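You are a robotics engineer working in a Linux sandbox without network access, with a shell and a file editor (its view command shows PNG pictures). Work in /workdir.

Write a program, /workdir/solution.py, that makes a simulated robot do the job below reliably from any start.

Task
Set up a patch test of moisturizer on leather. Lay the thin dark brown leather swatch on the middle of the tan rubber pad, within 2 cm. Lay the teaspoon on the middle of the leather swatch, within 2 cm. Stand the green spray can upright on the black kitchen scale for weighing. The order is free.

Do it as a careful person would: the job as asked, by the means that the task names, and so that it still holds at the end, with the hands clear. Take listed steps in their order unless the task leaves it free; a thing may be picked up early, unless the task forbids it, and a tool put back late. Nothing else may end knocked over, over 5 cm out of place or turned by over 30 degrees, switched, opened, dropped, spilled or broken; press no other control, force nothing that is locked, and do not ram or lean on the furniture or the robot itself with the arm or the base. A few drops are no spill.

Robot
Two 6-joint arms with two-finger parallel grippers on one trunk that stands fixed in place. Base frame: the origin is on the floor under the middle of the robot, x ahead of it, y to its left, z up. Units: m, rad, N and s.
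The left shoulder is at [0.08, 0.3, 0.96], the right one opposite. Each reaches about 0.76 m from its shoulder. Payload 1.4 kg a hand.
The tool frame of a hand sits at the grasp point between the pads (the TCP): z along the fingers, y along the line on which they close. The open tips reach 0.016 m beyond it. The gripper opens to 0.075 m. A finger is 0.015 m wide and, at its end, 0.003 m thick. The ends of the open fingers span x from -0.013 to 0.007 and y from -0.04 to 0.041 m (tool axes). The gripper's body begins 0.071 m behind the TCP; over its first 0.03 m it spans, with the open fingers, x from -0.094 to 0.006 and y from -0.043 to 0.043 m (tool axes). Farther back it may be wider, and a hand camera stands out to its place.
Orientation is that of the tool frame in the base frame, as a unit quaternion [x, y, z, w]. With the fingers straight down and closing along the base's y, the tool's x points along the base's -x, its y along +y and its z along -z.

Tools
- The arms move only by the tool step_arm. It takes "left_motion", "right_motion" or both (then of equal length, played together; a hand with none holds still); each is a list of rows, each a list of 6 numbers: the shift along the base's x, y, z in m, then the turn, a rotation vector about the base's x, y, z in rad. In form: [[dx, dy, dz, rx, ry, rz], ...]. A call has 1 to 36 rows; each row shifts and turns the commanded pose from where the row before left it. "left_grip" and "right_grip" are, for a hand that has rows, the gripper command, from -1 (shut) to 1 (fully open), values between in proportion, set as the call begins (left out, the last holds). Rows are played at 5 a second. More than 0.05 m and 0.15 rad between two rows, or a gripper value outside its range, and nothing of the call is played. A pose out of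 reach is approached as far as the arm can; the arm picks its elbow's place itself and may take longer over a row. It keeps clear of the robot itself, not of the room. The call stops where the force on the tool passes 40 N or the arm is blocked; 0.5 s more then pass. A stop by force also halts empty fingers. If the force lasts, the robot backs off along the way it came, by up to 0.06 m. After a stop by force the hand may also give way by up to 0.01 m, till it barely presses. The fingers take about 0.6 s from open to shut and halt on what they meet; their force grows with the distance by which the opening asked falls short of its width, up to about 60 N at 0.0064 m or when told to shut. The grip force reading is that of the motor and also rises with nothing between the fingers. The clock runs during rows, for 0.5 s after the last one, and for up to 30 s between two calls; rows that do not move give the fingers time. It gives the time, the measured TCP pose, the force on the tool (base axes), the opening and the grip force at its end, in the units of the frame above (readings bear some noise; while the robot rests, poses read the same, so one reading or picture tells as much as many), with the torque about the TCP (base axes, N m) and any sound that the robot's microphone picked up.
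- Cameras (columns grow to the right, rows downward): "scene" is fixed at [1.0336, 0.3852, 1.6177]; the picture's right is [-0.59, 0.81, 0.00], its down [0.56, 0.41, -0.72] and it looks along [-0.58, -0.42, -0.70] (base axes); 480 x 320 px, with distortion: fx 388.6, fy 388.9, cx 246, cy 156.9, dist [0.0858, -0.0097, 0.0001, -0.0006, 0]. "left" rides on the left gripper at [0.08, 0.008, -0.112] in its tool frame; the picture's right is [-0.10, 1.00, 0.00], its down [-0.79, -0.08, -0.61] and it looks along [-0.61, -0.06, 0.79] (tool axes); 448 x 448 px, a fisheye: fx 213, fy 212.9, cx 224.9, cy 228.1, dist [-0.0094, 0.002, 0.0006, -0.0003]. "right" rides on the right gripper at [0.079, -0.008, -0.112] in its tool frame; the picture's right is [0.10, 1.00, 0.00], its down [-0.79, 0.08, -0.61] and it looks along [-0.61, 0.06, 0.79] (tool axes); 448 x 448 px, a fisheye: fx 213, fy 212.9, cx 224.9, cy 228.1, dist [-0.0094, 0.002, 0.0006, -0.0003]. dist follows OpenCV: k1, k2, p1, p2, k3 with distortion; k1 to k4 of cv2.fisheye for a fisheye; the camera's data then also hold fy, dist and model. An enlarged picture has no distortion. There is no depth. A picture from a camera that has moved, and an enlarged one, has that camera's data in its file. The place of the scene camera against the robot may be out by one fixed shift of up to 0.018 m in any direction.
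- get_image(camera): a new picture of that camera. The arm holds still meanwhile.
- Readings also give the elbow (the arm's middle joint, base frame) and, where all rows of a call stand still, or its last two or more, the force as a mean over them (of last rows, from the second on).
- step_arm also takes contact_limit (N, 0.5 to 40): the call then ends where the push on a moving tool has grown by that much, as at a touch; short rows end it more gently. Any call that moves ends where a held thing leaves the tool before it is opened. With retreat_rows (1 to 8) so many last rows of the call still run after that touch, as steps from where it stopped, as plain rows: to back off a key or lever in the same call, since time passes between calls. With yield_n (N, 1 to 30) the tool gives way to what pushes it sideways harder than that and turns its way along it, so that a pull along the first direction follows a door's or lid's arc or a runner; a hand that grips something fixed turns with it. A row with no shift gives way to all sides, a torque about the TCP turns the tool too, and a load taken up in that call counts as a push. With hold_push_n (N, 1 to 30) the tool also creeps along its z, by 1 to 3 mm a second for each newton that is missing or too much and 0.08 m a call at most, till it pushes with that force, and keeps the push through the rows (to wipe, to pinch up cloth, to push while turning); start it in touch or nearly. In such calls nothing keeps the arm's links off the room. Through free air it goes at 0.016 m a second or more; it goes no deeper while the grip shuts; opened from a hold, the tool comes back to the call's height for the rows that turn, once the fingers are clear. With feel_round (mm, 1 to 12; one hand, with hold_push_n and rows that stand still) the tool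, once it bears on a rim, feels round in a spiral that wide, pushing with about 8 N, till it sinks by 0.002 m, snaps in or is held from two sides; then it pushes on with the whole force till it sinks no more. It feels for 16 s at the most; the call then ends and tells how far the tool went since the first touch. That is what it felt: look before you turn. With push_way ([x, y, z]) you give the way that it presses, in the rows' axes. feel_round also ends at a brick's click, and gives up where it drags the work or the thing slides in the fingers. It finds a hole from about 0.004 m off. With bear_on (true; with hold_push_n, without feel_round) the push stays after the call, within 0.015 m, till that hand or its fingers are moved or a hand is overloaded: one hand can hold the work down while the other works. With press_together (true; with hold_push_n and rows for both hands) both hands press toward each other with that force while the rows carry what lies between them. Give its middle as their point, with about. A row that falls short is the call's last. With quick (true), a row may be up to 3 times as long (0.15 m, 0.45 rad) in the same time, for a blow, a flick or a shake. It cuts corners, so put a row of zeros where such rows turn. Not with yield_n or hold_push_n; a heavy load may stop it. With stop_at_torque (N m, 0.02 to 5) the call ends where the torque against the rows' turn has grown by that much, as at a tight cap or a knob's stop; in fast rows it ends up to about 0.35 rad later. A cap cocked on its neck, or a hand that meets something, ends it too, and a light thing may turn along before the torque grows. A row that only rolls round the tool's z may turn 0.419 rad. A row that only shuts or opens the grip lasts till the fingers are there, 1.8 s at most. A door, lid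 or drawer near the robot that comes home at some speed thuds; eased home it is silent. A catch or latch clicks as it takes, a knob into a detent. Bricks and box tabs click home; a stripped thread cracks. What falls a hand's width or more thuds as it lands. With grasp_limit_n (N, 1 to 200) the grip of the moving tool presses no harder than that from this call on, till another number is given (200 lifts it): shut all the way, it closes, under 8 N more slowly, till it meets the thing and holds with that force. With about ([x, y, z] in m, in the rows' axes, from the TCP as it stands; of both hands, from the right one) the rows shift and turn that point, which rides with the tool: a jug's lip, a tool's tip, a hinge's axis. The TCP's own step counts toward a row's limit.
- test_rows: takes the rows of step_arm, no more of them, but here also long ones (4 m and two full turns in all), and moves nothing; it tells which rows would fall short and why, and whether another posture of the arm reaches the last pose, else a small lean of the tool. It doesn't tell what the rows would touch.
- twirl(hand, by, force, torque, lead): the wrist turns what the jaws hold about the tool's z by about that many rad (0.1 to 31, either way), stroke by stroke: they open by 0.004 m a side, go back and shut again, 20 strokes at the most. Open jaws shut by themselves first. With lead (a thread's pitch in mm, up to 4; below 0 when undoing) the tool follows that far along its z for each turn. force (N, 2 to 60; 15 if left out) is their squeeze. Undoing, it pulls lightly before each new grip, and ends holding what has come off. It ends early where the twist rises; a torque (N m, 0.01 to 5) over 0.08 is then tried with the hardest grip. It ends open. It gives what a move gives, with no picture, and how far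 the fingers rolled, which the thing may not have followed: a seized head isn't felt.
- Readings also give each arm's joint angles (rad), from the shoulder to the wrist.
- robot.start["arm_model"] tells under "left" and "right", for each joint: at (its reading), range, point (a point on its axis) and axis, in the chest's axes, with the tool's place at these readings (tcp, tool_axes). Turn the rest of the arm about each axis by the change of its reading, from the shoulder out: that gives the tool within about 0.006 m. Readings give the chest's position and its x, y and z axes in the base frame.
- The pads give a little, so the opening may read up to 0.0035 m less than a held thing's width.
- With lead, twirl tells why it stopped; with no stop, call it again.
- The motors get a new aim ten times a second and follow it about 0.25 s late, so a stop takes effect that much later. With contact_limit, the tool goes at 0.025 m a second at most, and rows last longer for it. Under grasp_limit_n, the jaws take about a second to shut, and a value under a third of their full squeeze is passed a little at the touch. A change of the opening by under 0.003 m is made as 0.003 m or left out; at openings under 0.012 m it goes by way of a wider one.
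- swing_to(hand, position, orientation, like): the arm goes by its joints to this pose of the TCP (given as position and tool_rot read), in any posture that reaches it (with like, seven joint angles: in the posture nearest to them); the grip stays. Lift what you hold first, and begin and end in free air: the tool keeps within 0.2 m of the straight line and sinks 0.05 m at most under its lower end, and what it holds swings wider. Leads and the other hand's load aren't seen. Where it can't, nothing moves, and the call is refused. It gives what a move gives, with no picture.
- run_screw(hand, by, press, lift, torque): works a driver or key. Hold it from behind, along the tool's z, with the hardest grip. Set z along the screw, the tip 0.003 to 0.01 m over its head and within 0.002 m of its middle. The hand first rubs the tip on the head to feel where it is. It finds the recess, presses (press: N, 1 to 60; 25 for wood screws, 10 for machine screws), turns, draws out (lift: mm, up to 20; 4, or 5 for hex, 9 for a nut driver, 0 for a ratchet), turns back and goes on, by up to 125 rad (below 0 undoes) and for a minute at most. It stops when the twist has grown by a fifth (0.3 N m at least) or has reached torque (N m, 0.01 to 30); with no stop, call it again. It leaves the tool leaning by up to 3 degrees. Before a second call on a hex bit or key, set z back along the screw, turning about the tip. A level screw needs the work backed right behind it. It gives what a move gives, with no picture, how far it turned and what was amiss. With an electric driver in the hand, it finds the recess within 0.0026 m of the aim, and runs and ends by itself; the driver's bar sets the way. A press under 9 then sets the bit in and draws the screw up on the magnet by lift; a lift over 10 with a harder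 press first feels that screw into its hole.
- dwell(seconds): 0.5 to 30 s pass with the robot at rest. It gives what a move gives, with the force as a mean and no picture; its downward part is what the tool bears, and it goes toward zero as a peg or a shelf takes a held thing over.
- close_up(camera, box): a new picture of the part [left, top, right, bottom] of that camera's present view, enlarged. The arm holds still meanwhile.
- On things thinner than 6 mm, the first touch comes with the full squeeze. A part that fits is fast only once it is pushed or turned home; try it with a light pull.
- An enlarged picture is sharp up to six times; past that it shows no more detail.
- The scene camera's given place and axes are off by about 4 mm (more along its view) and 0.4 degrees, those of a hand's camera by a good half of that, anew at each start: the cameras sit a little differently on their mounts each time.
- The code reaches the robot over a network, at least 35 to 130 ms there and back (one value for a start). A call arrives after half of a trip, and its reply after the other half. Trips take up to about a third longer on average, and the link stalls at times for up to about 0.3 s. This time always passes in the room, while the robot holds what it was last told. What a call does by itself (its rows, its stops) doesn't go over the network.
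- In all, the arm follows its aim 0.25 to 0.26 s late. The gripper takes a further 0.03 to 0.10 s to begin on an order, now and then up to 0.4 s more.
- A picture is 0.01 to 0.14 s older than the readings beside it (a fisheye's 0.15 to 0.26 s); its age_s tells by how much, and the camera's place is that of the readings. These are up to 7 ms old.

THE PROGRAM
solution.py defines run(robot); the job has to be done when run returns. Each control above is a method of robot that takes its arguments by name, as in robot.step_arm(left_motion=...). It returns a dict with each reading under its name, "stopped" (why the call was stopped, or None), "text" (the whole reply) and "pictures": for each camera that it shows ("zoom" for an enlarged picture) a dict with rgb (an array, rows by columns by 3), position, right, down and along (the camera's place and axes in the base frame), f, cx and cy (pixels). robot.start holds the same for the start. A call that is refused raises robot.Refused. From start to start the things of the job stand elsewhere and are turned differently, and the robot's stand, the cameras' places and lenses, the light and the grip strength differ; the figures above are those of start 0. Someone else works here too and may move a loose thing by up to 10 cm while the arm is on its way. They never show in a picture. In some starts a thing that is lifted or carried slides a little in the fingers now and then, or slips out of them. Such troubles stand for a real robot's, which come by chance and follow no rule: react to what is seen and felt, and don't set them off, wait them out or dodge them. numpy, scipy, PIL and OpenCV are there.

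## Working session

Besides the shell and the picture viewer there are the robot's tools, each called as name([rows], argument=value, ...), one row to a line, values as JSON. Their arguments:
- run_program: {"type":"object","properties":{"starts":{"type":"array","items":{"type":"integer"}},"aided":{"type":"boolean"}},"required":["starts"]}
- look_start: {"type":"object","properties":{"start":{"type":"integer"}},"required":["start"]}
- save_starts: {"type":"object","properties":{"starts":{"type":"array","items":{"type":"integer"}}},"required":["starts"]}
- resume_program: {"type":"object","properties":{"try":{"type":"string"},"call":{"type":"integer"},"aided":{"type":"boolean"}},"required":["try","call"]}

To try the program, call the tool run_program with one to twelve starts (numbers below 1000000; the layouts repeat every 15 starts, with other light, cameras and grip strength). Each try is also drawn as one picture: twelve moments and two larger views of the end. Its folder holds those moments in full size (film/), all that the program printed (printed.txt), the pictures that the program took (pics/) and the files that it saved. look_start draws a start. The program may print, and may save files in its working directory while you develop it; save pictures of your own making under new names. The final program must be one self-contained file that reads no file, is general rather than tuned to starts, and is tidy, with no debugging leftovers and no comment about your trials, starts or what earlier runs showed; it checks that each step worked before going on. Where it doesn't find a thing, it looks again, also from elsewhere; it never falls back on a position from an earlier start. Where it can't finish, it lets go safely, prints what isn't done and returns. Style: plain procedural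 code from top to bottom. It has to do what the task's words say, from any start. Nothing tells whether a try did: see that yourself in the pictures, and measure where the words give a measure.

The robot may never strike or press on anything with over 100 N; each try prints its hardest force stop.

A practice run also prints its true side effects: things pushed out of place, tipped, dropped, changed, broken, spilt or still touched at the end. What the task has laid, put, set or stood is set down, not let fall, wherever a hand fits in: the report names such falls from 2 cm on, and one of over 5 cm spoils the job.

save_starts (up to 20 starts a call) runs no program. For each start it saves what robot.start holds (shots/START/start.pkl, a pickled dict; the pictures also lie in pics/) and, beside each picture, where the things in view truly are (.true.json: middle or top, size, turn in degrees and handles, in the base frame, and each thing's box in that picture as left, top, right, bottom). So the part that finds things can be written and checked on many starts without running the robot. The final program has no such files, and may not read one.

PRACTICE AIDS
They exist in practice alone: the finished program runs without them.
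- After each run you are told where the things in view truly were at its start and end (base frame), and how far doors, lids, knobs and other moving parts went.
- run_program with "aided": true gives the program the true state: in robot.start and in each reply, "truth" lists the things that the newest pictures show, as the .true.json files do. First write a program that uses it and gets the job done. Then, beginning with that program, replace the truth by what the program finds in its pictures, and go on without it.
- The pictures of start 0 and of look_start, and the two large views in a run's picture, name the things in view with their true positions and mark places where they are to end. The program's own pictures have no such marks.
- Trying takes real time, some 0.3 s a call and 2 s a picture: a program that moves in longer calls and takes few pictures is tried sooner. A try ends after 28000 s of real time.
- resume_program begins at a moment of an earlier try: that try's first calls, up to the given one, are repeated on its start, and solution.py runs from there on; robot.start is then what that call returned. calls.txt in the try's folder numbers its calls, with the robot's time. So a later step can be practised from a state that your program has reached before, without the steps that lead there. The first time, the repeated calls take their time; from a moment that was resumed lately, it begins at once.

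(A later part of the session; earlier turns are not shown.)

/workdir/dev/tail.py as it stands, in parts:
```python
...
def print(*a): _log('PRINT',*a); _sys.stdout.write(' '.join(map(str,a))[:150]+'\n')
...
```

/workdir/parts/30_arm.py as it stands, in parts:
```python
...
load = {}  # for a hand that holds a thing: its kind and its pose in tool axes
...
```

```bash
cd /workdir && python3 - <<'E'
import numpy as np,glob,json
from PIL import Image
R={900:((.523,.104),(.522,.104),(.525,.102),(.734,-.05),(.744,-.032)),
901:((.547,.002),(.549,.004),(.559,-.006),(.755,-.153),(.782,-.132)),
902:((.469,.031),(.466,.029),(.474,.027),(.68,-.14),(.68,-.135)),
903:((.545,.117),(.54,.117),(.546,.115),(.736,-.045),(.751,-.032)),
904:((.431,.12),(.429,.117),(.432,.118),(.689,-.105),(.68,-.105)),
905:((.376,.102),(.384,.105),(.377,.103),(.648,-.085),(.646,-.082)),
906:((.44,.1),(.438,.092),(.442,.097),(.714,-.091),(.714,-.082)),
907:((.552,-.064),(.549,-.07),(.554,-.069),(.811,-.192),(.83,-.186)),
908:((.556,.035),(.558,.035),(.558,.033),(.812,-.185),(.83,-.163)),
909:((.509,.242),(.512,.235),(.512,.236),(.731,.008),(.73,.011)),
910:((.531,.131),(.528,.122),(.539,.129),(.755,-.041),(.764,-.032)),
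911:((.553,.129),(.552,.13),(.558,.127),(.788,-.153),(.796,-.132))}
d=lambda a,b:round(1000*np.hypot(a[0]-b[0],a[1]-b[1]),1)
for k,(sw,pad,sp,can,pan) in R.items(): print(k,'swatch',d(sw,pad),'spoon',d(sp,sw),'can',d(can,pan))
P=sorted(glob.glob('runs/060_start908/pics/*_right.png'))[1:8]
W=Image.new('RGB',(448*4,448*2))
for k,p in enumerate(P):
    print(p[-13:],json.load(open(p[:-3]+'json'))['position']); j=k+(k>2); W.paste(Image.open(p),(448*(j%4),448*(j//4)))
W.save('dev/m.png')
E
awk '{printf "%s:%s:%s ",$1,$2,substr($4,1,1)}' runs/060_start908/calls.txt | cut -c330-1150
```

```text
900 swatch 1.0 spoon 2.8 can 20.6
901 swatch 2.8 spoon 14.4 can 34.2
902 swatch 3.6 spoon 6.4 can 5.0
903 swatch 5.0 spoon 2.2 can 19.8
904 swatch 3.6 spoon 2.2 can 9.0
905 swatch 8.5 spoon 1.4 can 3.6
906 swatch 8.2 spoon 3.6 can 9.0
907 swatch 6.7 spoon 5.4 can 19.9
908 swatch 2.0 spoon 2.8 can 28.4
909 swatch 7.6 spoon 6.7 can 3.2
910 swatch 9.5 spoon 8.2 can 12.7
911 swatch 1.4 spoon 5.4 can 22.5
100_right.png [0.372, -0.3486, 0.9755]
105_right.png [0.4467, -0.3662, 0.9465]
110_right.png [0.5046, -0.3702, 0.9495]
128_right.png [0.3749, -0.3422, 0.9701]
132_right.png [0.4036, -0.3585, 0.9613]
137_right.png [0.4575, -0.3685, 0.9618]
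144_right.png [0.6869, -0.2427, 1.0226]
4.8:c 36:45.5:c 37:46.0:c 38:46.6:c 39:47.3:c 40:47.9:c 41:48.5:c 42:49.2:c 43:49.7:c 44:52.6:s 45:54.0:s 46:55.1:s 47:59.7:s 48:60.7:s 49:61.7:s 50:61.8:c 51:62.0:g 52:62.1:c 53:63.5:c 54:63.7:c 55:64.0:c 56:64.3:c 57:64.6:c 58:64.9:c 59:65.1:g 60:66.0:c 61:68.0:s 62:68.1:c 63:68.5:g 64:68.6:c 65:70.5:c 66:70.8:c 67:71.2:c 68:71.5:c 69:71.8:c 70:72.1:c 71:72.4:c 72:73.9:s 73:74.0:c 74:76.9:s 75:79.0:s 76:80.6:s 77:84.5:s 78:84.5:g 79:84.7:c 80:85.0:c 81:85.2:c 82:85.7:c 83:86.0:c 84:90.7:s 85:90.8:c 86:91.1:g 87:93.5:s 88:94.6:s 89:95.5:s 90:95.6:c 91:95.9:g 92:97.3:s 93:98.3:s 94:100.1:s 95:100.2:g 96:101.5:s 97:103.9:s 98:105.3:s 99:107.3:s 100:111.1:s 101:111.2:g 102:111.3:c 103:111.6:c 104:111.9:c 105:112.5:c 106:112.7:c 107:117.5:s 108:118.4:s 109:118.5:c 110:118.8:g 111:120.6:s 112:121.6:s 113:121.7:c 1
```

View /workdir/dev/m.png

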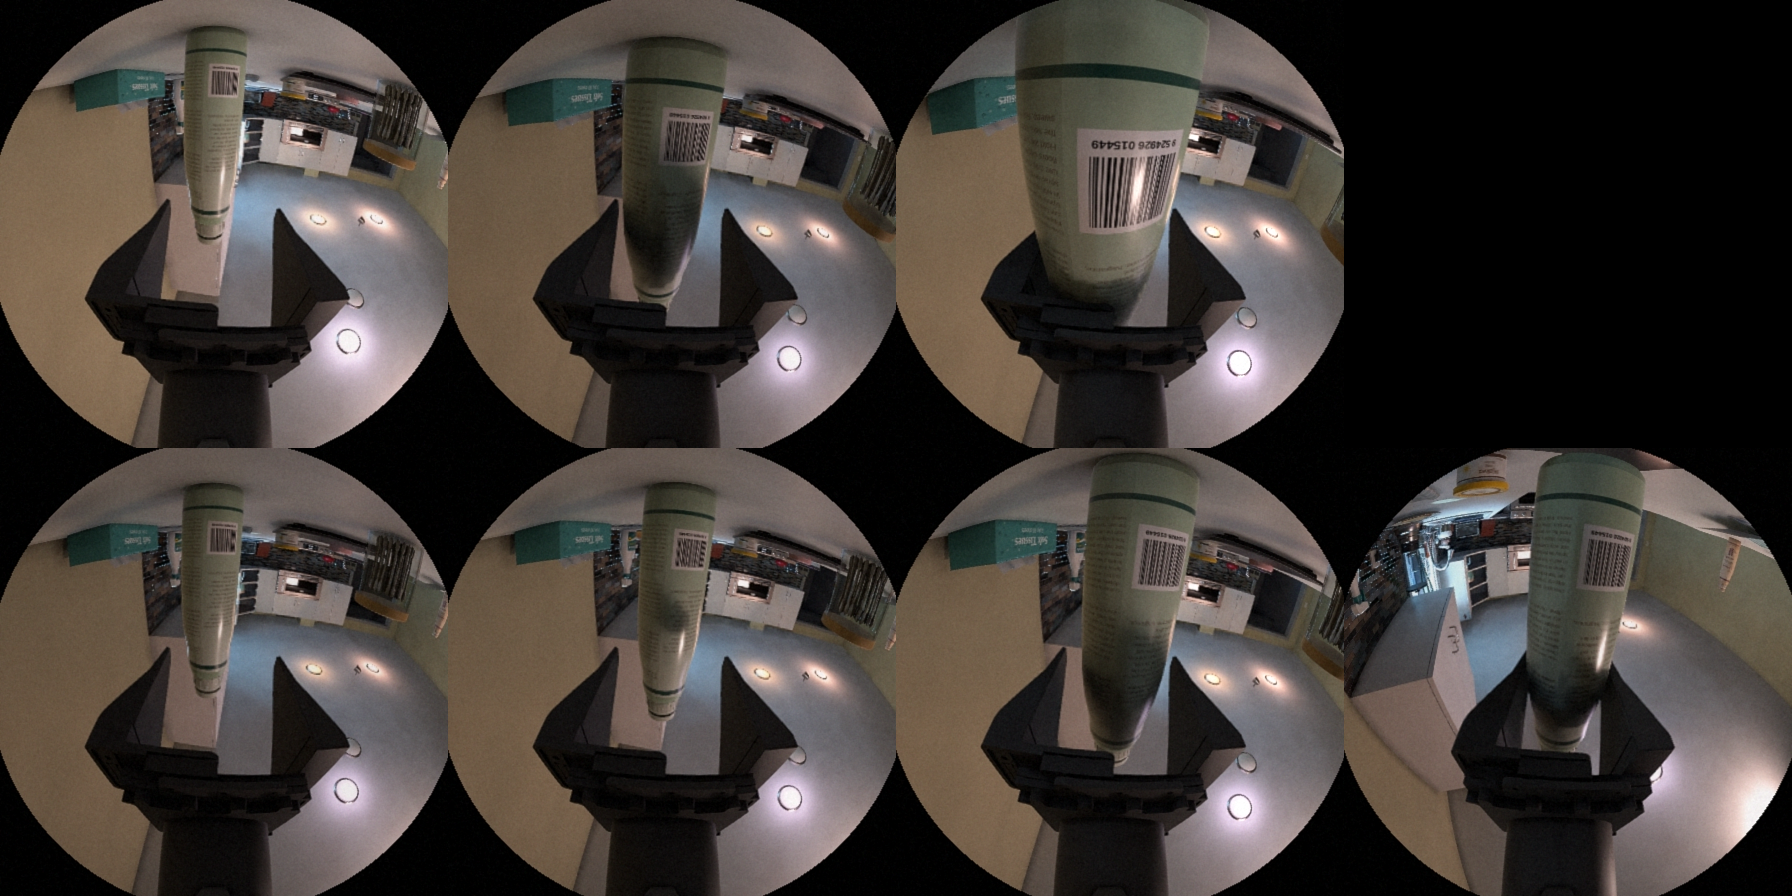

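View /workdir/runs/060_start909/film.png

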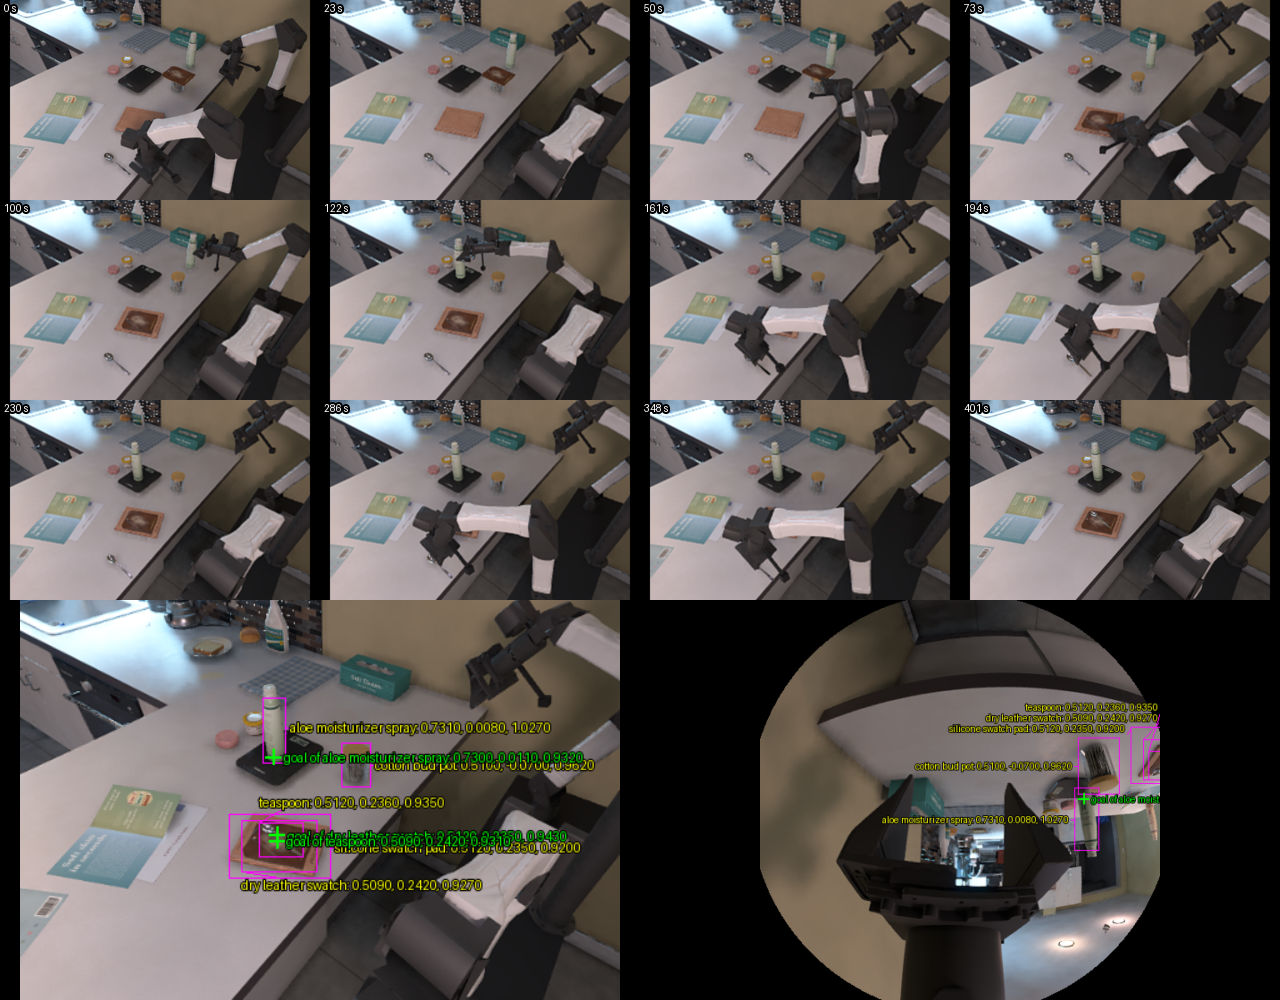

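```bash
cd /workdir && cmp solution.py dev/final_v6.py && echo same && wc -l solution.py parts/*.py && cat dev/build.sh && ls dev | head -100
```

```text
same
  1626 solution.py
   128 parts/10_head.py
   272 parts/20_vision.py
   248 parts/30_arm.py
   297 parts/40_plan.py
   378 parts/50_find.py
   303 parts/60_steps.py
  3252 total
#!/bin/bash
# build.sh [final | 'dict(...)']
cd /workdir; cat parts/*.py > solution.py
if [ "$1" != final ]; then echo "_CFG=${1:-dict()}" >> solution.py; cat dev/tail.py >> solution.py; fi
python3 -m py_compile solution.py; rm -rf __pycache__
build.sh
cam.py
can_views.pkl
ed.py
exp_drag.py
final_v1.py
final_v2.py
final_v3.py
final_v4.py
final_v5.py
final_v6.py
fits.py
fitz.py
job.sh
jobs.sh
kin.py
lg.sh
m.png
m0.png
m1.png
main_collect.py
mont.py
mot.py
pinch.py
pl.sh
spD.pkl
spfits.pkl
spoon_neg.pkl
spset.py
swO.pkl
swset.pkl
t1.py
t10.py
t11.py
t12.py
t13.py
t14.py
t15.py
t16.py
t17.py
t18.py
t2.py
t22.py
t23.py
t24.py
t25.py
t26.py
t27.py
t28.py
t29.py
t3.py
t30.py
t31.py
t32.py
t33.py
t34.py
t35.py
t36.py
t37.py
t38.py
t39.py
t4.py
t40.py
t41.py
t42.py
t43.py
t44.py
t45.py
t46.py
t47.py
t48.py
t49.py
t5.py
t50.py
t51.py
t52.py
t53.py
t54.py
t55.py
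t6.py
t7.py
t8.py
t9.py
tab.py
tail.py
tones.pkl
```

```bash
cd /workdir && sed -n 1,560p solution.py
```

```text
"""Patch test: leather swatch onto the pad, spray can onto the scale, teaspoon onto the swatch.

The scene camera finds the things by colour and outline. The hand camera measures each one again
from close by, in the frame of the arm's own readings, before it is gripped or laid on.
A pose is a pair (position, rotation matrix). Lengths are in m, angles in rad.
"""
import itertools

import cv2
import numpy as np
from scipy.spatial import ConvexHull
from scipy.spatial.transform import Rotation

DEG = np.pi / 180
UP = np.array([0.0, 0.0, 1.0])

# Heights of the surfaces that things rest on.
TABLE = 0.914
PAD_TOP = TABLE + 0.012
SCALE_TOP = TABLE + 0.018
POT_TOP = TABLE + 0.095
CAN_RADIUS = 0.026


# ---------------------------------------------------------------- geometry

def turn(vector):
    """The rotation matrix of a rotation vector, or of each in a list."""
    vector = np.asarray(vector, float)
    return cv2.Rodrigues(vector)[0] if vector.ndim == 1 else Rotation.from_rotvec(vector).as_matrix()


def turn_between(a, b):
    return Rotation.from_matrix(b @ a.T).as_rotvec()


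def heading(vector):
    return np.arctan2(vector[1], vector[0])


def level(angle):
    return np.array([np.cos(angle), np.sin(angle), 0.0])


def apart(a, b):
    """Distance between two points as seen from above."""
    return float(np.hypot(a[0] - b[0], a[1] - b[1]))


def at_height(point, z):
    return np.array([point[0], point[1], z])


def join(a, b):
    """Pose b, given in the frame of pose a, in the frame that a is given in."""
    return a[0] + a[1] @ b[0], a[1] @ b[1]


def inverse(a):
    return -a[1].T @ a[0], a[1].T


def moved(pose, shift):
    return pose[0] + shift, pose[1]


def backed(pose, back, up=0.0):
    """A tool pose drawn back along its fingers, and raised."""
    return moved(pose, up * UP - back * pose[1][:, 2])


def pointing(yaw, pitch, roll=0.0):
    """Tool axes with the fingers toward yaw, dipped by pitch; at roll 0 they close level."""
    return turn(yaw * UP) @ turn([0, np.pi / 2 + pitch, 0]) @ turn(roll * UP)


def raised(swatch):
    """Whether the swatch lies up on the pot of cotton buds."""
    return swatch[0][2] > TABLE + 0.055


def lying(can):
    return can[1][2, 2] < 0.7


def lying_can(middle, yaw):
    """The pose of a can that lies with its middle over this point of the ground and its top toward yaw."""
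    return middle + CAN_RADIUS * UP - 0.1 * level(yaw), pointing(yaw, 0)


def slab(length, width, corner, layers):
    """Points on a box with rounded corners; layers are (height, inset)."""
    points = []
    for (z, inset), k, a in itertools.product(layers, range(4), (0, 30, 60, 90)):
        middle = np.sign(level((90 * k + 45) * DEG)) * [length / 2 - corner, width / 2 - corner, 0]
        points.append(middle + (corner - inset) * level((90 * k + a) * DEG) + z * UP)
    return np.array(points)


def spoon_rim():
    """The rim of the teaspoon, in order round it; its bowl is at +x."""
    side = [(-0.069, 0.0035, 0.002), (-0.064, 0.0046, 0.002), (-0.046, 0.0042, 0.002), (-0.026, 0.0035, 0.005),
            (-0.002, 0.0027, 0.010), (0.017, 0.0022, 0.013), (0.023, 0.003, 0.012)]
    side += [(0.0465 - 0.0235 * np.cos(a), 0.0145 * np.sin(a), 0.010) for a in np.arange(25, 180, 15) * DEG]
    return np.vstack([side, (np.array(side) * [1, -1, 1])[::-1]])


# Each thing's points, about the middle of its underside.
SHAPE = {
    "pad": slab(0.15, 0.2, 0.006, [(0.002, 0), (0.009, 0), (0.012, 0.003)]),
    "scale": slab(0.17, 0.22, 0.017, [(0.014, 0), (0.018, 0.0005)]),
    "swatch": np.array([(x, s * y, z) for x, y in [(-0.074, 0.0595), (0.059, 0.060), (0.074, 0.045)]
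                        for s in (1, -1) for z in (0, 0.002)]),
    "can": np.array([r * level(a) + z * UP for a in np.arange(0, 360, 15) * DEG for z, r in
                     [(0.001, 0.024), (0.006, 0.026), (0.125, 0.026), (0.145, 0.0245), (0.17, 0.0215),
                      (0.204, 0.0165), (0.221, 0.0145)]]),
    "spoon": spoon_rim(),
}

# Tones against the table top, each with its spread: log brightness, log red/green, log green/blue.
# A second tone is that of a side in the shade, or of a glossy surface where it mirrors the light.
TONE = {
    "table": [((0.0, 0.0, 0.0), (0.5, 0.07, 0.07))],
    "pad": [((-0.44, 0.26, 0.19), (0.35, 0.07, 0.07))],
    "swatch": [((-1.05, 0.35, 0.29), (0.30, 0.11, 0.12)), ((-0.83, 0.24, 0.08), (0.19, 0.06, 0.07))],
    "can": [((-0.15, -0.07, 0.09), (0.45, 0.045, 0.06)), ((-0.45, -0.04, 0.16), (0.4, 0.04, 0.06))],
    "scale": [((-1.40, 0.03, 0.03), (0.45, 0.08, 0.16)), ((-0.70, 0.02, -0.17), (0.25, 0.06, 0.07))],
}


# ---------------------------------------------------------------- pictures

def project(view, points):
    """Pixels (column, row) at which a picture shows points of the base frame."""
    d = (np.asarray(points, float) - view["position"]) @ np.array([view["right"], view["down"], view["along"]]).T
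    side = np.maximum(np.hypot(d[..., 0], d[..., 1]), 1e-9)
    if view.get("model") == "fisheye":
        r = np.arctan2(side, d[..., 2])
    else:
        r = np.minimum(side / np.maximum(d[..., 2], 1e-6), 20.0 if view.get("model") is None else 2.0)
    k = view.get("dist", (0, 0))
    r = r * (1 + k[0] * r ** 2 + k[1] * r ** 4) / side
    return np.stack([view["cx"] + view["f"] * r * d[..., 0],
                     view["cy"] + view.get("fy", view["f"]) * r * d[..., 1]], -1)


def in_picture(view, pixels):
    rows, columns = view["rgb"].shape[:2]
    inside = (pixels > 2).all(-1) & (pixels < [columns - 3, rows - 3]).all(-1)
    if view.get("model") == "fisheye":
        inside &= np.hypot(pixels[..., 0] - view["cx"], pixels[..., 1] - view["cy"]) < 1.03 * view["f"]
    return inside


def sample(image, pixels):
    return cv2.remap(image, pixels.astype(np.float32), None, cv2.INTER_LINEAR, borderMode=cv2.BORDER_REPLICATE)


def grid(z, step):
    """Points that cover the work area at one height."""
    x, y = np.meshgrid(np.arange(0.15, 1.05, step), np.arange(-0.7, 0.7, step), indexing="ij")
    return np.dstack([x, y, np.full_like(x, z)])


def develop(picture, white=None):
    """A picture with its tones, measured against the table top's (white)."""
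    light = np.log(cv2.GaussianBlur(picture["rgb"].astype(np.float32), (0, 0), 0.8) + 6)
    tone = np.dstack([light[..., 1], light[..., 0] - light[..., 1], light[..., 1] - light[..., 2]])
    if white is None:
        pixels = project(picture, grid(TABLE, 0.005)[56:140, 50:230])
        pixels = np.unique((pixels[in_picture(picture, pixels)] // 2 * 2).astype(int), axis=0)
        pixels = pixels[picture["rgb"][pixels[:, 1], pixels[:, 0]].max(-1) < 245]
        seen = tone[pixels[:, 1], pixels[:, 0]] if len(pixels) > 200 else tone.reshape(-1, 3)
        seen = seen[seen[:, 0] >= np.percentile(seen[:, 0], 40)]
        white = np.median(seen[seen[:, 1] <= np.percentile(seen[:, 1], 20) + 0.12], axis=0)
    tone = tone - white
    tone[..., 1:] *= np.clip((255 - picture["rgb"].max(-1, keepdims=True)) / 12, 0, 1)
    return dict(picture, white=white, tone=tone)


def likeness(view, kind):
    """For each pixel, from 0 to 1, how much it looks like a part of that thing."""
    return np.max([np.exp(-0.5 * (((view["tone"] - mean) / spread) ** 2).sum(-1))
                   for mean, spread in np.float32(TONE[kind])], 0)


def outline(view, kind, pose, count=120):
    """Points along a thing's outline in a picture, and the outward directions there."""
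    points = SHAPE[kind] @ pose[1].T + pose[0]
    rays = points - view["position"]
    rays /= np.linalg.norm(rays, axis=1, keepdims=True)
    order = np.arange(len(points))
    if kind != "spoon":
        frame = np.linalg.svd(rays.mean(0)[None])[2]
        flat = rays @ frame[1:].T / np.maximum(np.abs(rays @ frame[0]), 0.05)[:, None]
        order = ConvexHull(flat, qhull_options="QJ").vertices
    order = np.append(order, order[0])
    way = np.append(0, np.cumsum(np.linalg.norm(np.diff(rays[order], axis=0), axis=1)))
    stops = np.linspace(0, way[-1], count, endpoint=False)
    rim = np.stack([np.interp(stops, way, points[order, k]) for k in range(3)], 1)
    pixels = project(view, rim)
    tangent = np.roll(pixels, -1, 0) - np.roll(pixels, 1, 0)
    outward = tangent[:, ::-1] * [1, -1] / (np.linalg.norm(tangent, axis=1, keepdims=True) + 1e-9)
    return rim, outward * np.sign(np.sum(outward * (pixels - pixels.mean(0))))


def edge_strength(view, kind, like, pixels, outward, span):
    """From 0 to 1: how well the picture shows that thing's border at these pixels."""
    step = sample(view["tone"], pixels - span * outward) - sample(view["tone"], pixels + span * outward)
    step = np.linalg.norm(step * np.float32([1, 3, 3]), axis=-1)
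    if kind == "spoon":
        near, far = (sample(view["tone"], pixels + (s * span + 2) * outward)[..., 0] for s in (1, 3))
        weight = 1 / (1 + np.abs(near - far) / 0.25)
    else:
        inner, outer = (sample(like, pixels + s * (span + 1.5) * outward) for s in (-1, 1))
        # The scale's own shadow looks much like it, so there the outer side counts for less.
        weight = (0.15 + 0.85 * np.sqrt(inner)) * (1 - (0.25 if kind == "scale" else 0.6) * outer)
    return step / (step + 0.15) * weight * in_picture(view, pixels)


def spoon_range(view, points):
    """Whether points are near enough to the camera for a spoon to be made out there."""
    return np.linalg.norm(points - view["position"], axis=-1) < (0.33 if view.get("model") == "fisheye" else 3)


def stands_out(view, pose):
    """From 0 to 1: how well a spoon fits here, with all parts of its rim on sharp edges and no brown within."""
    rim, outward = outline(view, "spoon", pose)
    millimetre = max(1.0, 0.001 * view["f"] / np.linalg.norm(pose[0] - view["position"]))
    across = project(view, rim)[:, None] + millimetre * np.arange(-1.5, 6.1, 0.5)[:, None] * outward[:, None]
    tone = sample(view["tone"], across) * [1, 2, 2]
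    tone = (tone + np.roll(tone, 1, 0) + np.roll(tone, -1, 0)) / 3
    steps = np.linalg.norm(tone[:, 2:] - tone[:, :-2], axis=-1)
    clear = np.clip(steps[:, :5].max(1) / (steps[:, 8:].max(1) + 0.02) - 0.8, 0.03, 1)
    rimmed = np.prod([part.mean() for part in np.split(clear, (19, 38, 49, 60, 71, 82, 101))]) ** (1 / 8)
    inside = {"tone": sample(view["tone"], project(view, np.linspace(rim[1:60], rim[:60:-1], 7)[1:-1]))}
    brown = np.maximum(likeness(inside, "pad"), likeness(inside, "swatch")).mean()
    return rimmed * min(1.25 * (1 - brown), 1) * spoon_range(view, pose[0])


def leathery(view, pose):
    """From 0 to 1: how far the swatch's outline at this pose parts the leather's tone from another."""
    rim = outline(view, "swatch", pose)[0] - pose[0]
    inside, inner, outer = (sample(view["tone"], project(view, pose[0] + np.linspace(near * rim, far * rim, 4)))
                            for near, far in [(0.7, 0.9), (0.9, 0.97), (1.03, 1.1)])
    steps = np.linalg.norm((inner - outer).reshape(4, 20, -1, 3).mean((0, 2)) * [1, 3, 3], axis=1)
    leather, rubber = (likeness({"tone": inside}, kind).mean() for kind in ("swatch", "pad"))
    return np.mean(np.minimum(steps / 0.35, 1) ** 2) * (leather > 0.6 * rubber)


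def black_at_ends(view, pose):
    """From 0.7 to 1: whether the scale fills its outline at this pose to both ends, as it does not when turned across."""
    ends = np.array([[(x, side * y, 0.018) for x in np.linspace(-0.07, 0.07, 15) for y in (0.085, 0.1, 0.104)]
                     for side in (1, -1)])
    seen = {"tone": sample(view["tone"], project(view, ends @ pose[1].T + pose[0]))}
    return min(0.7 + 0.6 * (likeness(seen, "scale") > likeness(seen, "table")).mean(1).min(), 1)


def fit_together(view, things, pivot, spread):
    """Lay the outlines of things on a picture, by one shift and one turn about a pivot, each within its spread.

    Gives that move as a pose, and for each thing the share of its outline that lies on clear edges.
    """
    spread, like = np.array(spread, float), {kind: likeness(view, kind) for kind in things if kind in TONE}

    def change(x):
        axes = turn(x[3:] * spread[3:])
        return pivot + x[:3] * spread[:3] - axes @ pivot, axes

    def shown(rim, xs):
        points = (rim - pivot) @ turn(xs[:, 3:] * spread[3:]).transpose(0, 2, 1)
        return project(view, points + (pivot + xs[:, :3] * spread[:3])[:, None])

    def edges(kind, x, reach):
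        """Along an outline: how far off the nearest edge is, how clear it is, and how x moves the outline."""
        rim, outward = outline(view, kind, join(change(x), things[kind]))
        pixels = shown((rim - change(x)[0]) @ change(x)[1], x + np.vstack([np.zeros(6), 0.01 * np.eye(6)]))
        steps = np.linspace(-reach, reach, 41)
        strength = edge_strength(view, kind, like.get(kind), pixels[0][:, None] + steps[:, None] * outward[:, None],
                                 outward[:, None], 1.0)
        crest = np.maximum(strength - 0.85 * strength.max(1, keepdims=True), 0)
        crest *= np.abs(steps - steps[strength.argmax(1), None]) < 2
        return (crest @ steps / (crest.sum(1) + 1e-9), np.minimum(strength.max(1) / 0.3, 1) ** 2,
                np.sum((pixels[1:] - pixels[0]) * outward, -1).T / 0.01, in_picture(view, pixels[0]))

    def ranked(trials):
        scores = -0.003 * (trials ** 2).sum(1)
        for kind, pose in things.items():
            rim, outward = outline(view, kind, pose, int(80 / len(things) ** 0.5))
            scores += edge_strength(view, kind, like.get(kind), shown(rim, trials), outward, 2.5).mean(1)
        return trials[np.argsort(-scores)]

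    trials, starts = np.random.default_rng(0).normal(size=(6000, 6)), 6
    nearer = ranked(trials)
    if list(things) == ["spoon"]:
        nearer, starts = ranked(np.array([ranked(x + 0.3 * trials[:200])[0] for x in nearer[:40]])), 12
    slack = [[max(1.2, 0.0015 * len(things) ** 0.5 * view["f"] / np.linalg.norm(pose[0] - view["position"]))]
             for pose in things.values()]
    best = (-1.0, np.zeros(6), np.zeros(len(things)))
    for x in nearer[:starts]:
        for reach in (4, 4, 3, 3, 2, 2) if list(things) == ["spoon"] else (12, 9, 6, 4, 3, 3):
            miss, clear, slope, inside = map(np.concatenate, zip(*(edges(kind, x, reach) for kind in things)))
            step = np.zeros(6)
            for _ in range(4):
                weight = 0.2 * clear / (1 + ((miss - slope @ step) / (0.5 + reach / 4)) ** 2)
                step = np.linalg.solve(slope.T * weight @ slope + np.eye(6), slope.T @ (weight * miss) - x)
            x = x + step
        on_edge = clear.reshape(len(things), -1) * (np.abs(miss - slope @ step).reshape(len(things), -1) < slack)
        shares = on_edge.mean(1) / np.maximum(inside.reshape(len(things), -1).mean(1), 0.75)
        if "spoon" in things:
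            shares[list(things).index("spoon")] = stands_out(view, join(change(x), things["spoon"]))
        if shares.sum() - 0.004 * x @ x > best[0] and np.abs(x).max() < 5:
            best = (shares.sum() - 0.004 * x @ x, x, shares)
    return change(best[1]), dict(zip(things, map(float, best[2])))


def fit(view, kind, guess, spread):
    """A thing's pose in a picture, near a guess, and the share of its outline that is seen."""
    change, shares = fit_together(view, {kind: guess}, guess[0], spread)
    return join(change, guess), shares[kind]


def from_above(view, image, places):
    pixels = project(view, places)
    return sample(image, pixels) * in_picture(view, pixels)


def table_edge(view):
    """The x of the table's near edge: the farthest line along y across which the brightness steps."""
    places = grid(TABLE, 0.005)[:70, 70:220]
    light, seen = from_above(view, view["tone"][..., 0], places), in_picture(view, project(view, places))
    steps = np.sort(np.abs(light[2:] - light[:-2]) * (seen[2:] & seen[:-2]), axis=1)[:, -70]
    return places[np.flatnonzero(steps >= min(0.3 * steps.max(), 0.12))[-1], 0, 0]


def odd_one_out(view, places, step):
    """For each place, from 0 to 1: how much the picture differs there from the ground round it."""
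    fine = cv2.resize(places, None, fx=2, fy=2)
    pixels = project(view, fine)
    seen = sample(view["rgb"], pixels)
    ground = cv2.medianBlur(seen, int(0.018 / step) * 2 + 1)
    to_tone = np.float32([[0, 1.5, 0], [1, -1.5, 1.5], [0, 0, -1.5]])
    change = np.log((seen + np.float32(6)) / (ground + np.float32(6))) @ to_tone
    odd = (1 - np.exp(-(change ** 2).sum(-1) / 0.15 ** 2)) * (in_picture(view, pixels) & spoon_range(view, fine))
    return cv2.resize(odd, places.shape[1::-1], interpolation=cv2.INTER_AREA)


def footprint_scores(view, kind, places, step):
    """For each place and a number of yaws: how well a lying thing and the ground round it match the picture."""
    points = SHAPE[kind]
    if kind == "can":
        foot, axes = lying_can(np.zeros(3), 0)
        points = points @ axes.T + foot
    places = places + 0.7 * points[:, 2].max() * UP
    if kind == "spoon":
        like = odd_one_out(view, places, step)
        known = np.max([likeness(view, k) for k in ("table", "pad", "swatch", "scale")], 0)
        ground = from_above(view, 0.3 + 0.7 * known, places) * (1 - like)
    else:
        like = from_above(view, likeness(view, kind), places)
        ground = from_above(view, likeness(view, "table") if kind == "scale" else 1 - likeness(view, kind), places)
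    parts = [points[points[:, 0] * s > 0.02 * s] for s in (1, -1)] if kind == "spoon" else [points]
    yaws = np.arange(0, 360, 5) * DEG if kind == "spoon" else np.arange(0, 180, 10) * DEG
    size, scores = int((np.linalg.norm(points[:, :2], axis=1).max() + 0.03) / step), []
    for yaw in yaws:
        bodies = np.zeros((len(parts), 2 * size + 1, 2 * size + 1), np.uint8)
        for body, part in zip(bodies, parts):
            corners = ((part @ turn(yaw * UP).T)[:, 1::-1] / step + size) * 16
            cv2.fillConvexPoly(body, cv2.convexHull(corners.astype(np.int32)), 1, shift=4)
        away = cv2.distanceTransform(1 - bodies.max(0), cv2.DIST_L2, 3) * step
        ring = (away > 0.006) & (away < 0.025)
        filled = [cv2.filter2D(like, -1, np.float32(body / body.sum())) for body in bodies]
        scores.append(np.prod(filled, 0) * cv2.filter2D(ground, -1, np.float32(ring / ring.sum())) ** 2)
    return np.array(scores), yaws


def column_scores(view, places):
    """For each place: how well an upright can there matches the picture."""
    like = likeness(view, "can")
    across = np.cross(places - view["position"], UP)
    across /= np.linalg.norm(across, axis=-1, keepdims=True) + 1e-9
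    inside, left, right = (np.mean([from_above(view, like, places + z * UP + side * across)
                                    for z in np.arange(-0.01, 0.235, 0.02)], 0) for side in (0, 0.038, -0.038))
    beyond = np.mean([from_above(view, like, places + z * UP) for z in (-0.08, -0.06, 0.27, 0.29)], 0)
    return (inside - (left + right) / 2 - 0.3 * beyond)[None], [0.0]


def candidates(view, kind, z, edge, count, upright=False):
    """The likeliest poses of a thing that rests at height z, with their scores, from a whole picture."""
    step = 0.0025 if kind == "spoon" else 0.005
    places = grid(z, step)
    scores, yaws = column_scores(view, places) if upright else footprint_scores(view, kind, places, step)
    best, found = scores.max(0) * (places[..., 0] > edge + 0.01), []
    for _ in range(count):
        i, j = np.unravel_index(best.argmax(), best.shape)
        place, yaw = places[i, j], yaws[scores[:, i, j].argmax()]
        pose = lying_can(place, yaw) if kind == "can" and not upright else (place, turn(yaw * UP))
        found.append((float(best[i, j]), pose))
        best[np.linalg.norm(places - place, axis=-1) < 0.07] = -1
    return found


# ---------------------------------------------------------------- the arms

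BASE = {"left": np.array([0.06, 0.3, 0.96]), "right": np.array([0.06, -0.3, 0.96])}
SHOULDER, UPPER_ARM, FOREARM, WRIST, ELBOW_BEND = 0.02, 0.264, 0.2522, 0.0738, 0.2395
WRIST_TO_TCP = np.array([0.044, 0.0, 0.167])
LOWEST = np.array([-2.5, -1.5, ELBOW_BEND + 0.1, -1.535, -1.535, -2.05])
HIGHEST = np.array([2.5, 2.05, 3.05, 1.535, 1.535, 2.05])
OPEN = 0.075
TIP = 0.016
WIDTH = {"swatch": (0.0006, 0.005), "can": (0.048, 0.056), "spoon": (0.0008, 0.012)}  # the opening on each, well held

# Balls (x, y, z, radius) that cover the gripper's body and the camera on its stalk, in tool axes.
HAND_BALLS = [(x, y, -0.085, 0.022) for x in (-0.012, -0.044, -0.076) for y in (-0.026, 0, 0.026)] + [
    (-0.044, 0, -0.13, 0.035), (-0.044, 0, -0.167, 0.035), (0.005, 0, -0.118, 0.01), (0.03, 0, -0.118, 0.01),
    (0.055, 0, -0.118, 0.01), (0.083, 0, -0.117, 0.018)]

reading = {}  # the robot's latest readings
bias = {}  # for each hand: the shift and the turn from its pose as read to its pose as seen
world = {}  # the pose at which each thing was last seen
table = {}  # where its near edge is
load = {}  # for a hand that holds a thing: its kind and its pose in tool axes
fallen = set()  # things that have slipped out and have not been set down since


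class Setback(Exception):
    """A step did not go as planned, and has to be begun again."""


def tool(hand):
    """The tool's pose as read, corrected by what its camera has seen."""
    shift, twist = bias[hand]
    return (np.array(reading[hand + "_position"]) + shift,
            twist @ Rotation.from_quat(reading[hand + "_tool_rot"]).as_matrix())


def gap(hand):
    return reading[hand + "_finger_gap"]


def hangs_by_neck(hand):
    return hand in load and load[hand][0] == "can" and gap(hand) < WIDTH["can"][0]


def joints(hand, pose):
    """The six joint angles for a tool pose; None where it is too far away."""
    axes = bias[hand][1].T @ pose[1]
    wrist = pose[0] - bias[hand][0] - axes @ WRIST_TO_TCP - BASE[hand]
    swing = heading(wrist)
    flat = turn(-swing * UP) @ axes
    pitch = np.arctan2(-flat[2, 2], flat[0, 2])
    out = np.hypot(wrist[0], wrist[1]) - SHOULDER - WRIST * np.cos(pitch)
    up = wrist[2] + WRIST * np.sin(pitch)
    cosine = (out ** 2 + up ** 2 - UPPER_ARM ** 2 - FOREARM ** 2) / (2 * UPPER_ARM * FOREARM)
    if abs(cosine) > 1:
        return None
    fold = np.arccos(cosine)
    lean = np.arctan2(out, up) - np.arctan2(FOREARM * np.sin(fold), UPPER_ARM + FOREARM * cosine)
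    return np.array([swing, lean, fold + ELBOW_BEND, np.pi / 2 + pitch - lean - fold - ELBOW_BEND,
                     np.arcsin(np.clip(flat[1, 2], -1, 1)), np.arctan2(flat[1, 0], flat[1, 1])])


def posture(hand, q):
    """The tool pose for joint angles, and balls (x, y, z, radius) that cover the arm up to the wrist."""
    swing = turn(q[0] * UP)
    shoulder = BASE[hand] + bias[hand][0] + swing @ [SHOULDER, 0, 0]
    elbow = shoulder + swing @ turn([0, q[1], 0]) @ UP * UPPER_ARM
    knuckle = elbow + swing @ turn([0, q[1] + q[2] - ELBOW_BEND, 0]) @ UP * FOREARM
    link = swing @ turn([0, q[1] + q[2] + q[3], 0])
    wrist = knuckle + link @ UP * WRIST
    axes = link @ turn([-q[4], 0, 0]) @ turn(q[5] * UP)
    points = [*np.linspace(shoulder, elbow, 5)[2:], *np.linspace(elbow, knuckle, 6)[1:], wrist - 0.06 * link[:, 0]]
    return (wrist + axes @ WRIST_TO_TCP, bias[hand][1] @ axes), np.c_[points, np.full(len(points), 0.04)]


def arm_balls(hand, q, opening, held=None):
    """Balls that cover an arm, its hand and what it holds."""
    pose, arm = posture(hand, q)
    balls = HAND_BALLS + [(x, side * (opening / 2 + y), z, radius) for side in (1, -1) for x, y, z, radius in
                          [(-0.002, 0, 0.011, 0.006), (-0.006, 0.002, -0.012, 0.009),
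                           (-0.012, 0.006, -0.035, 0.013), (-0.022, 0.008, -0.056, 0.016)]]
    if held:
        cover = {"can": [(0, 0, z, CAN_RADIUS) for z in (0.026, 0.07, 0.115, 0.16, 0.2)],
                 "swatch": [(x, y, 0, 0.004) for x in np.linspace(-0.07, 0.07, 7) for y in np.linspace(-0.056, 0.056, 6)],
                 "spoon": [(x, 0, 0.012, 0.012) for x in (-0.06, -0.03, 0.03, 0.06)]}[held[0]]
        balls = balls + [(*(held[1][0] + held[1][1] @ ball[:3]), ball[3]) for ball in cover]
    balls = np.array(balls)
    return np.vstack([arm, np.c_[balls[:, :3] @ pose[1].T + pose[0], balls[:, 3]]])


def obstacles(hand, without=()):
    """Upright blocks to keep clear of. Rows: x, y, yaw, half length, half width, rounding, bottom, top."""
    wall = min([-0.62] + [pose[0][1] - 0.1 for pose in world.values()])
    blocks = [(0, wall - 1, 0, 3, 1, 0, 0, 3), (-0.05, 0, 0, 0, 0, 0.06, 0, 3), (-1.25, 0, 0, 1, 3, 0, 0, 3)]
    if "table" not in without:
        blocks.append((0, 0, 0, 3, 3, 0, 0, TABLE))
    sizes = {"pad": (0.075, 0.1, 0, 0.012), "scale": (0.085, 0.11, 0, 0.018), "swatch": (0.074, 0.06, 0, 0.003),
             "spoon": (0.06, 0, 0.015, 0.014), "pot": (0, 0, 0.037, 0.095), "can": (0, 0, CAN_RADIUS, 0.225)}
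    for kind, (place, axes) in world.items():
        if kind in without:
            continue
        if kind == "can" and lying((place, axes)):
            middle = place + 0.11 * axes[:, 2]
            blocks.append((*middle[:2], heading(axes[:, 2]), 0.09, 0, CAN_RADIUS, 0, place[2] + CAN_RADIUS))
        else:
            blocks.append((*place[:2], heading(axes[:, 0]), *sizes[kind][:3], place[2], place[2] + sizes[kind][3]))
    other = "left" if hand == "right" else "right"
    blocks += [(x, y, 0, 0, 0, r, z - r, z + r) for x, y, z, r in arm_balls(other, present_joints(other), OPEN)]
    return np.array(blocks, float)


def present_joints(hand):
    q = reading[hand + "_joint angles"]
    found = joints(hand, tool(hand))
    return found if found is not None else np.array([heading(tool(hand)[0] - BASE[hand]), q[1], q[3], q[4], 0, 0])


def clearance(balls, blocks):
    """The least distance between any ball and any block."""
    dx, dy = balls[:, 0, None] - blocks[:, 0], balls[:, 1, None] - blocks[:, 1]
    cos, sin = np.cos(blocks[:, 2]), np.sin(blocks[:, 2])
    aside = np.hypot(np.maximum(np.abs(dx * cos + dy * sin) - blocks[:, 3], 0),
                     np.maximum(np.abs(dy * cos - dx * sin) - blocks[:, 4], 0)) - blocks[:, 5]
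    over = np.maximum(blocks[:, 6] - balls[:, 2, None], balls[:, 2, None] - blocks[:, 7])
    distance = np.hypot(np.maximum(aside, 0), np.maximum(over, 0)) + np.minimum(np.maximum(aside, over), 0)
    return float((distance - balls[:, 3, None]).min())


def slack(q):
    """How much farther the arm could stretch."""
    return (UPPER_ARM + FOREARM) * (1 - np.cos((q[2] - ELBOW_BEND) / 2))


def room(hand, poses, blocks, opening, held=None):
    """The least room at these tool poses, to obstacles and to the arm's limits; below 0 where one fails."""
    angles = [joints(hand, pose) for pose in poses]
    if any(q is None for q in angles):
        return -1.0
    spare = min(min(0.15 * np.minimum(q - LOWEST, HIGHEST - q).min(), 4 * slack(q)) for q in angles)
    return spare if spare < 0 else min(spare, *(clearance(arm_balls(hand, q, opening, held), blocks) for q in angles))


def play(robot, hand, poses, opening=None, still=1, **options):
    """Lead the tool through poses, as far as it can reach them."""
    poses = [tool(hand)] + list(poses)
    rows = [[*map(float, b[0] - a[0]), *map(float, turn_between(a[1], b[1]))] for a, b in zip(poses, poses[1:])]
    rows += [[0.0] * 6] * still
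    if opening is not None:
        options[hand + "_grip"] = float(2 * opening / OPEN - 1)
    for first in range(0, len(rows), 36):
        before = gap(hand)
        reading.update(robot.step_arm(**{hand + "_motion": rows[first:first + 36]}, **options))
        if hand in load and gap(hand) < WIDTH[load[hand][0]][0] / 2:
            kind, in_hand = load.pop(hand)
            world[kind] = join(tool(hand), in_hand)
            fallen.add(kind)
            raise Setback(f"the {kind} has slipped out of the {hand} hand")
        if hangs_by_neck(hand) and gap(hand) < before - 0.002:
            raise Setback("the can has slid down in the fingers")
```

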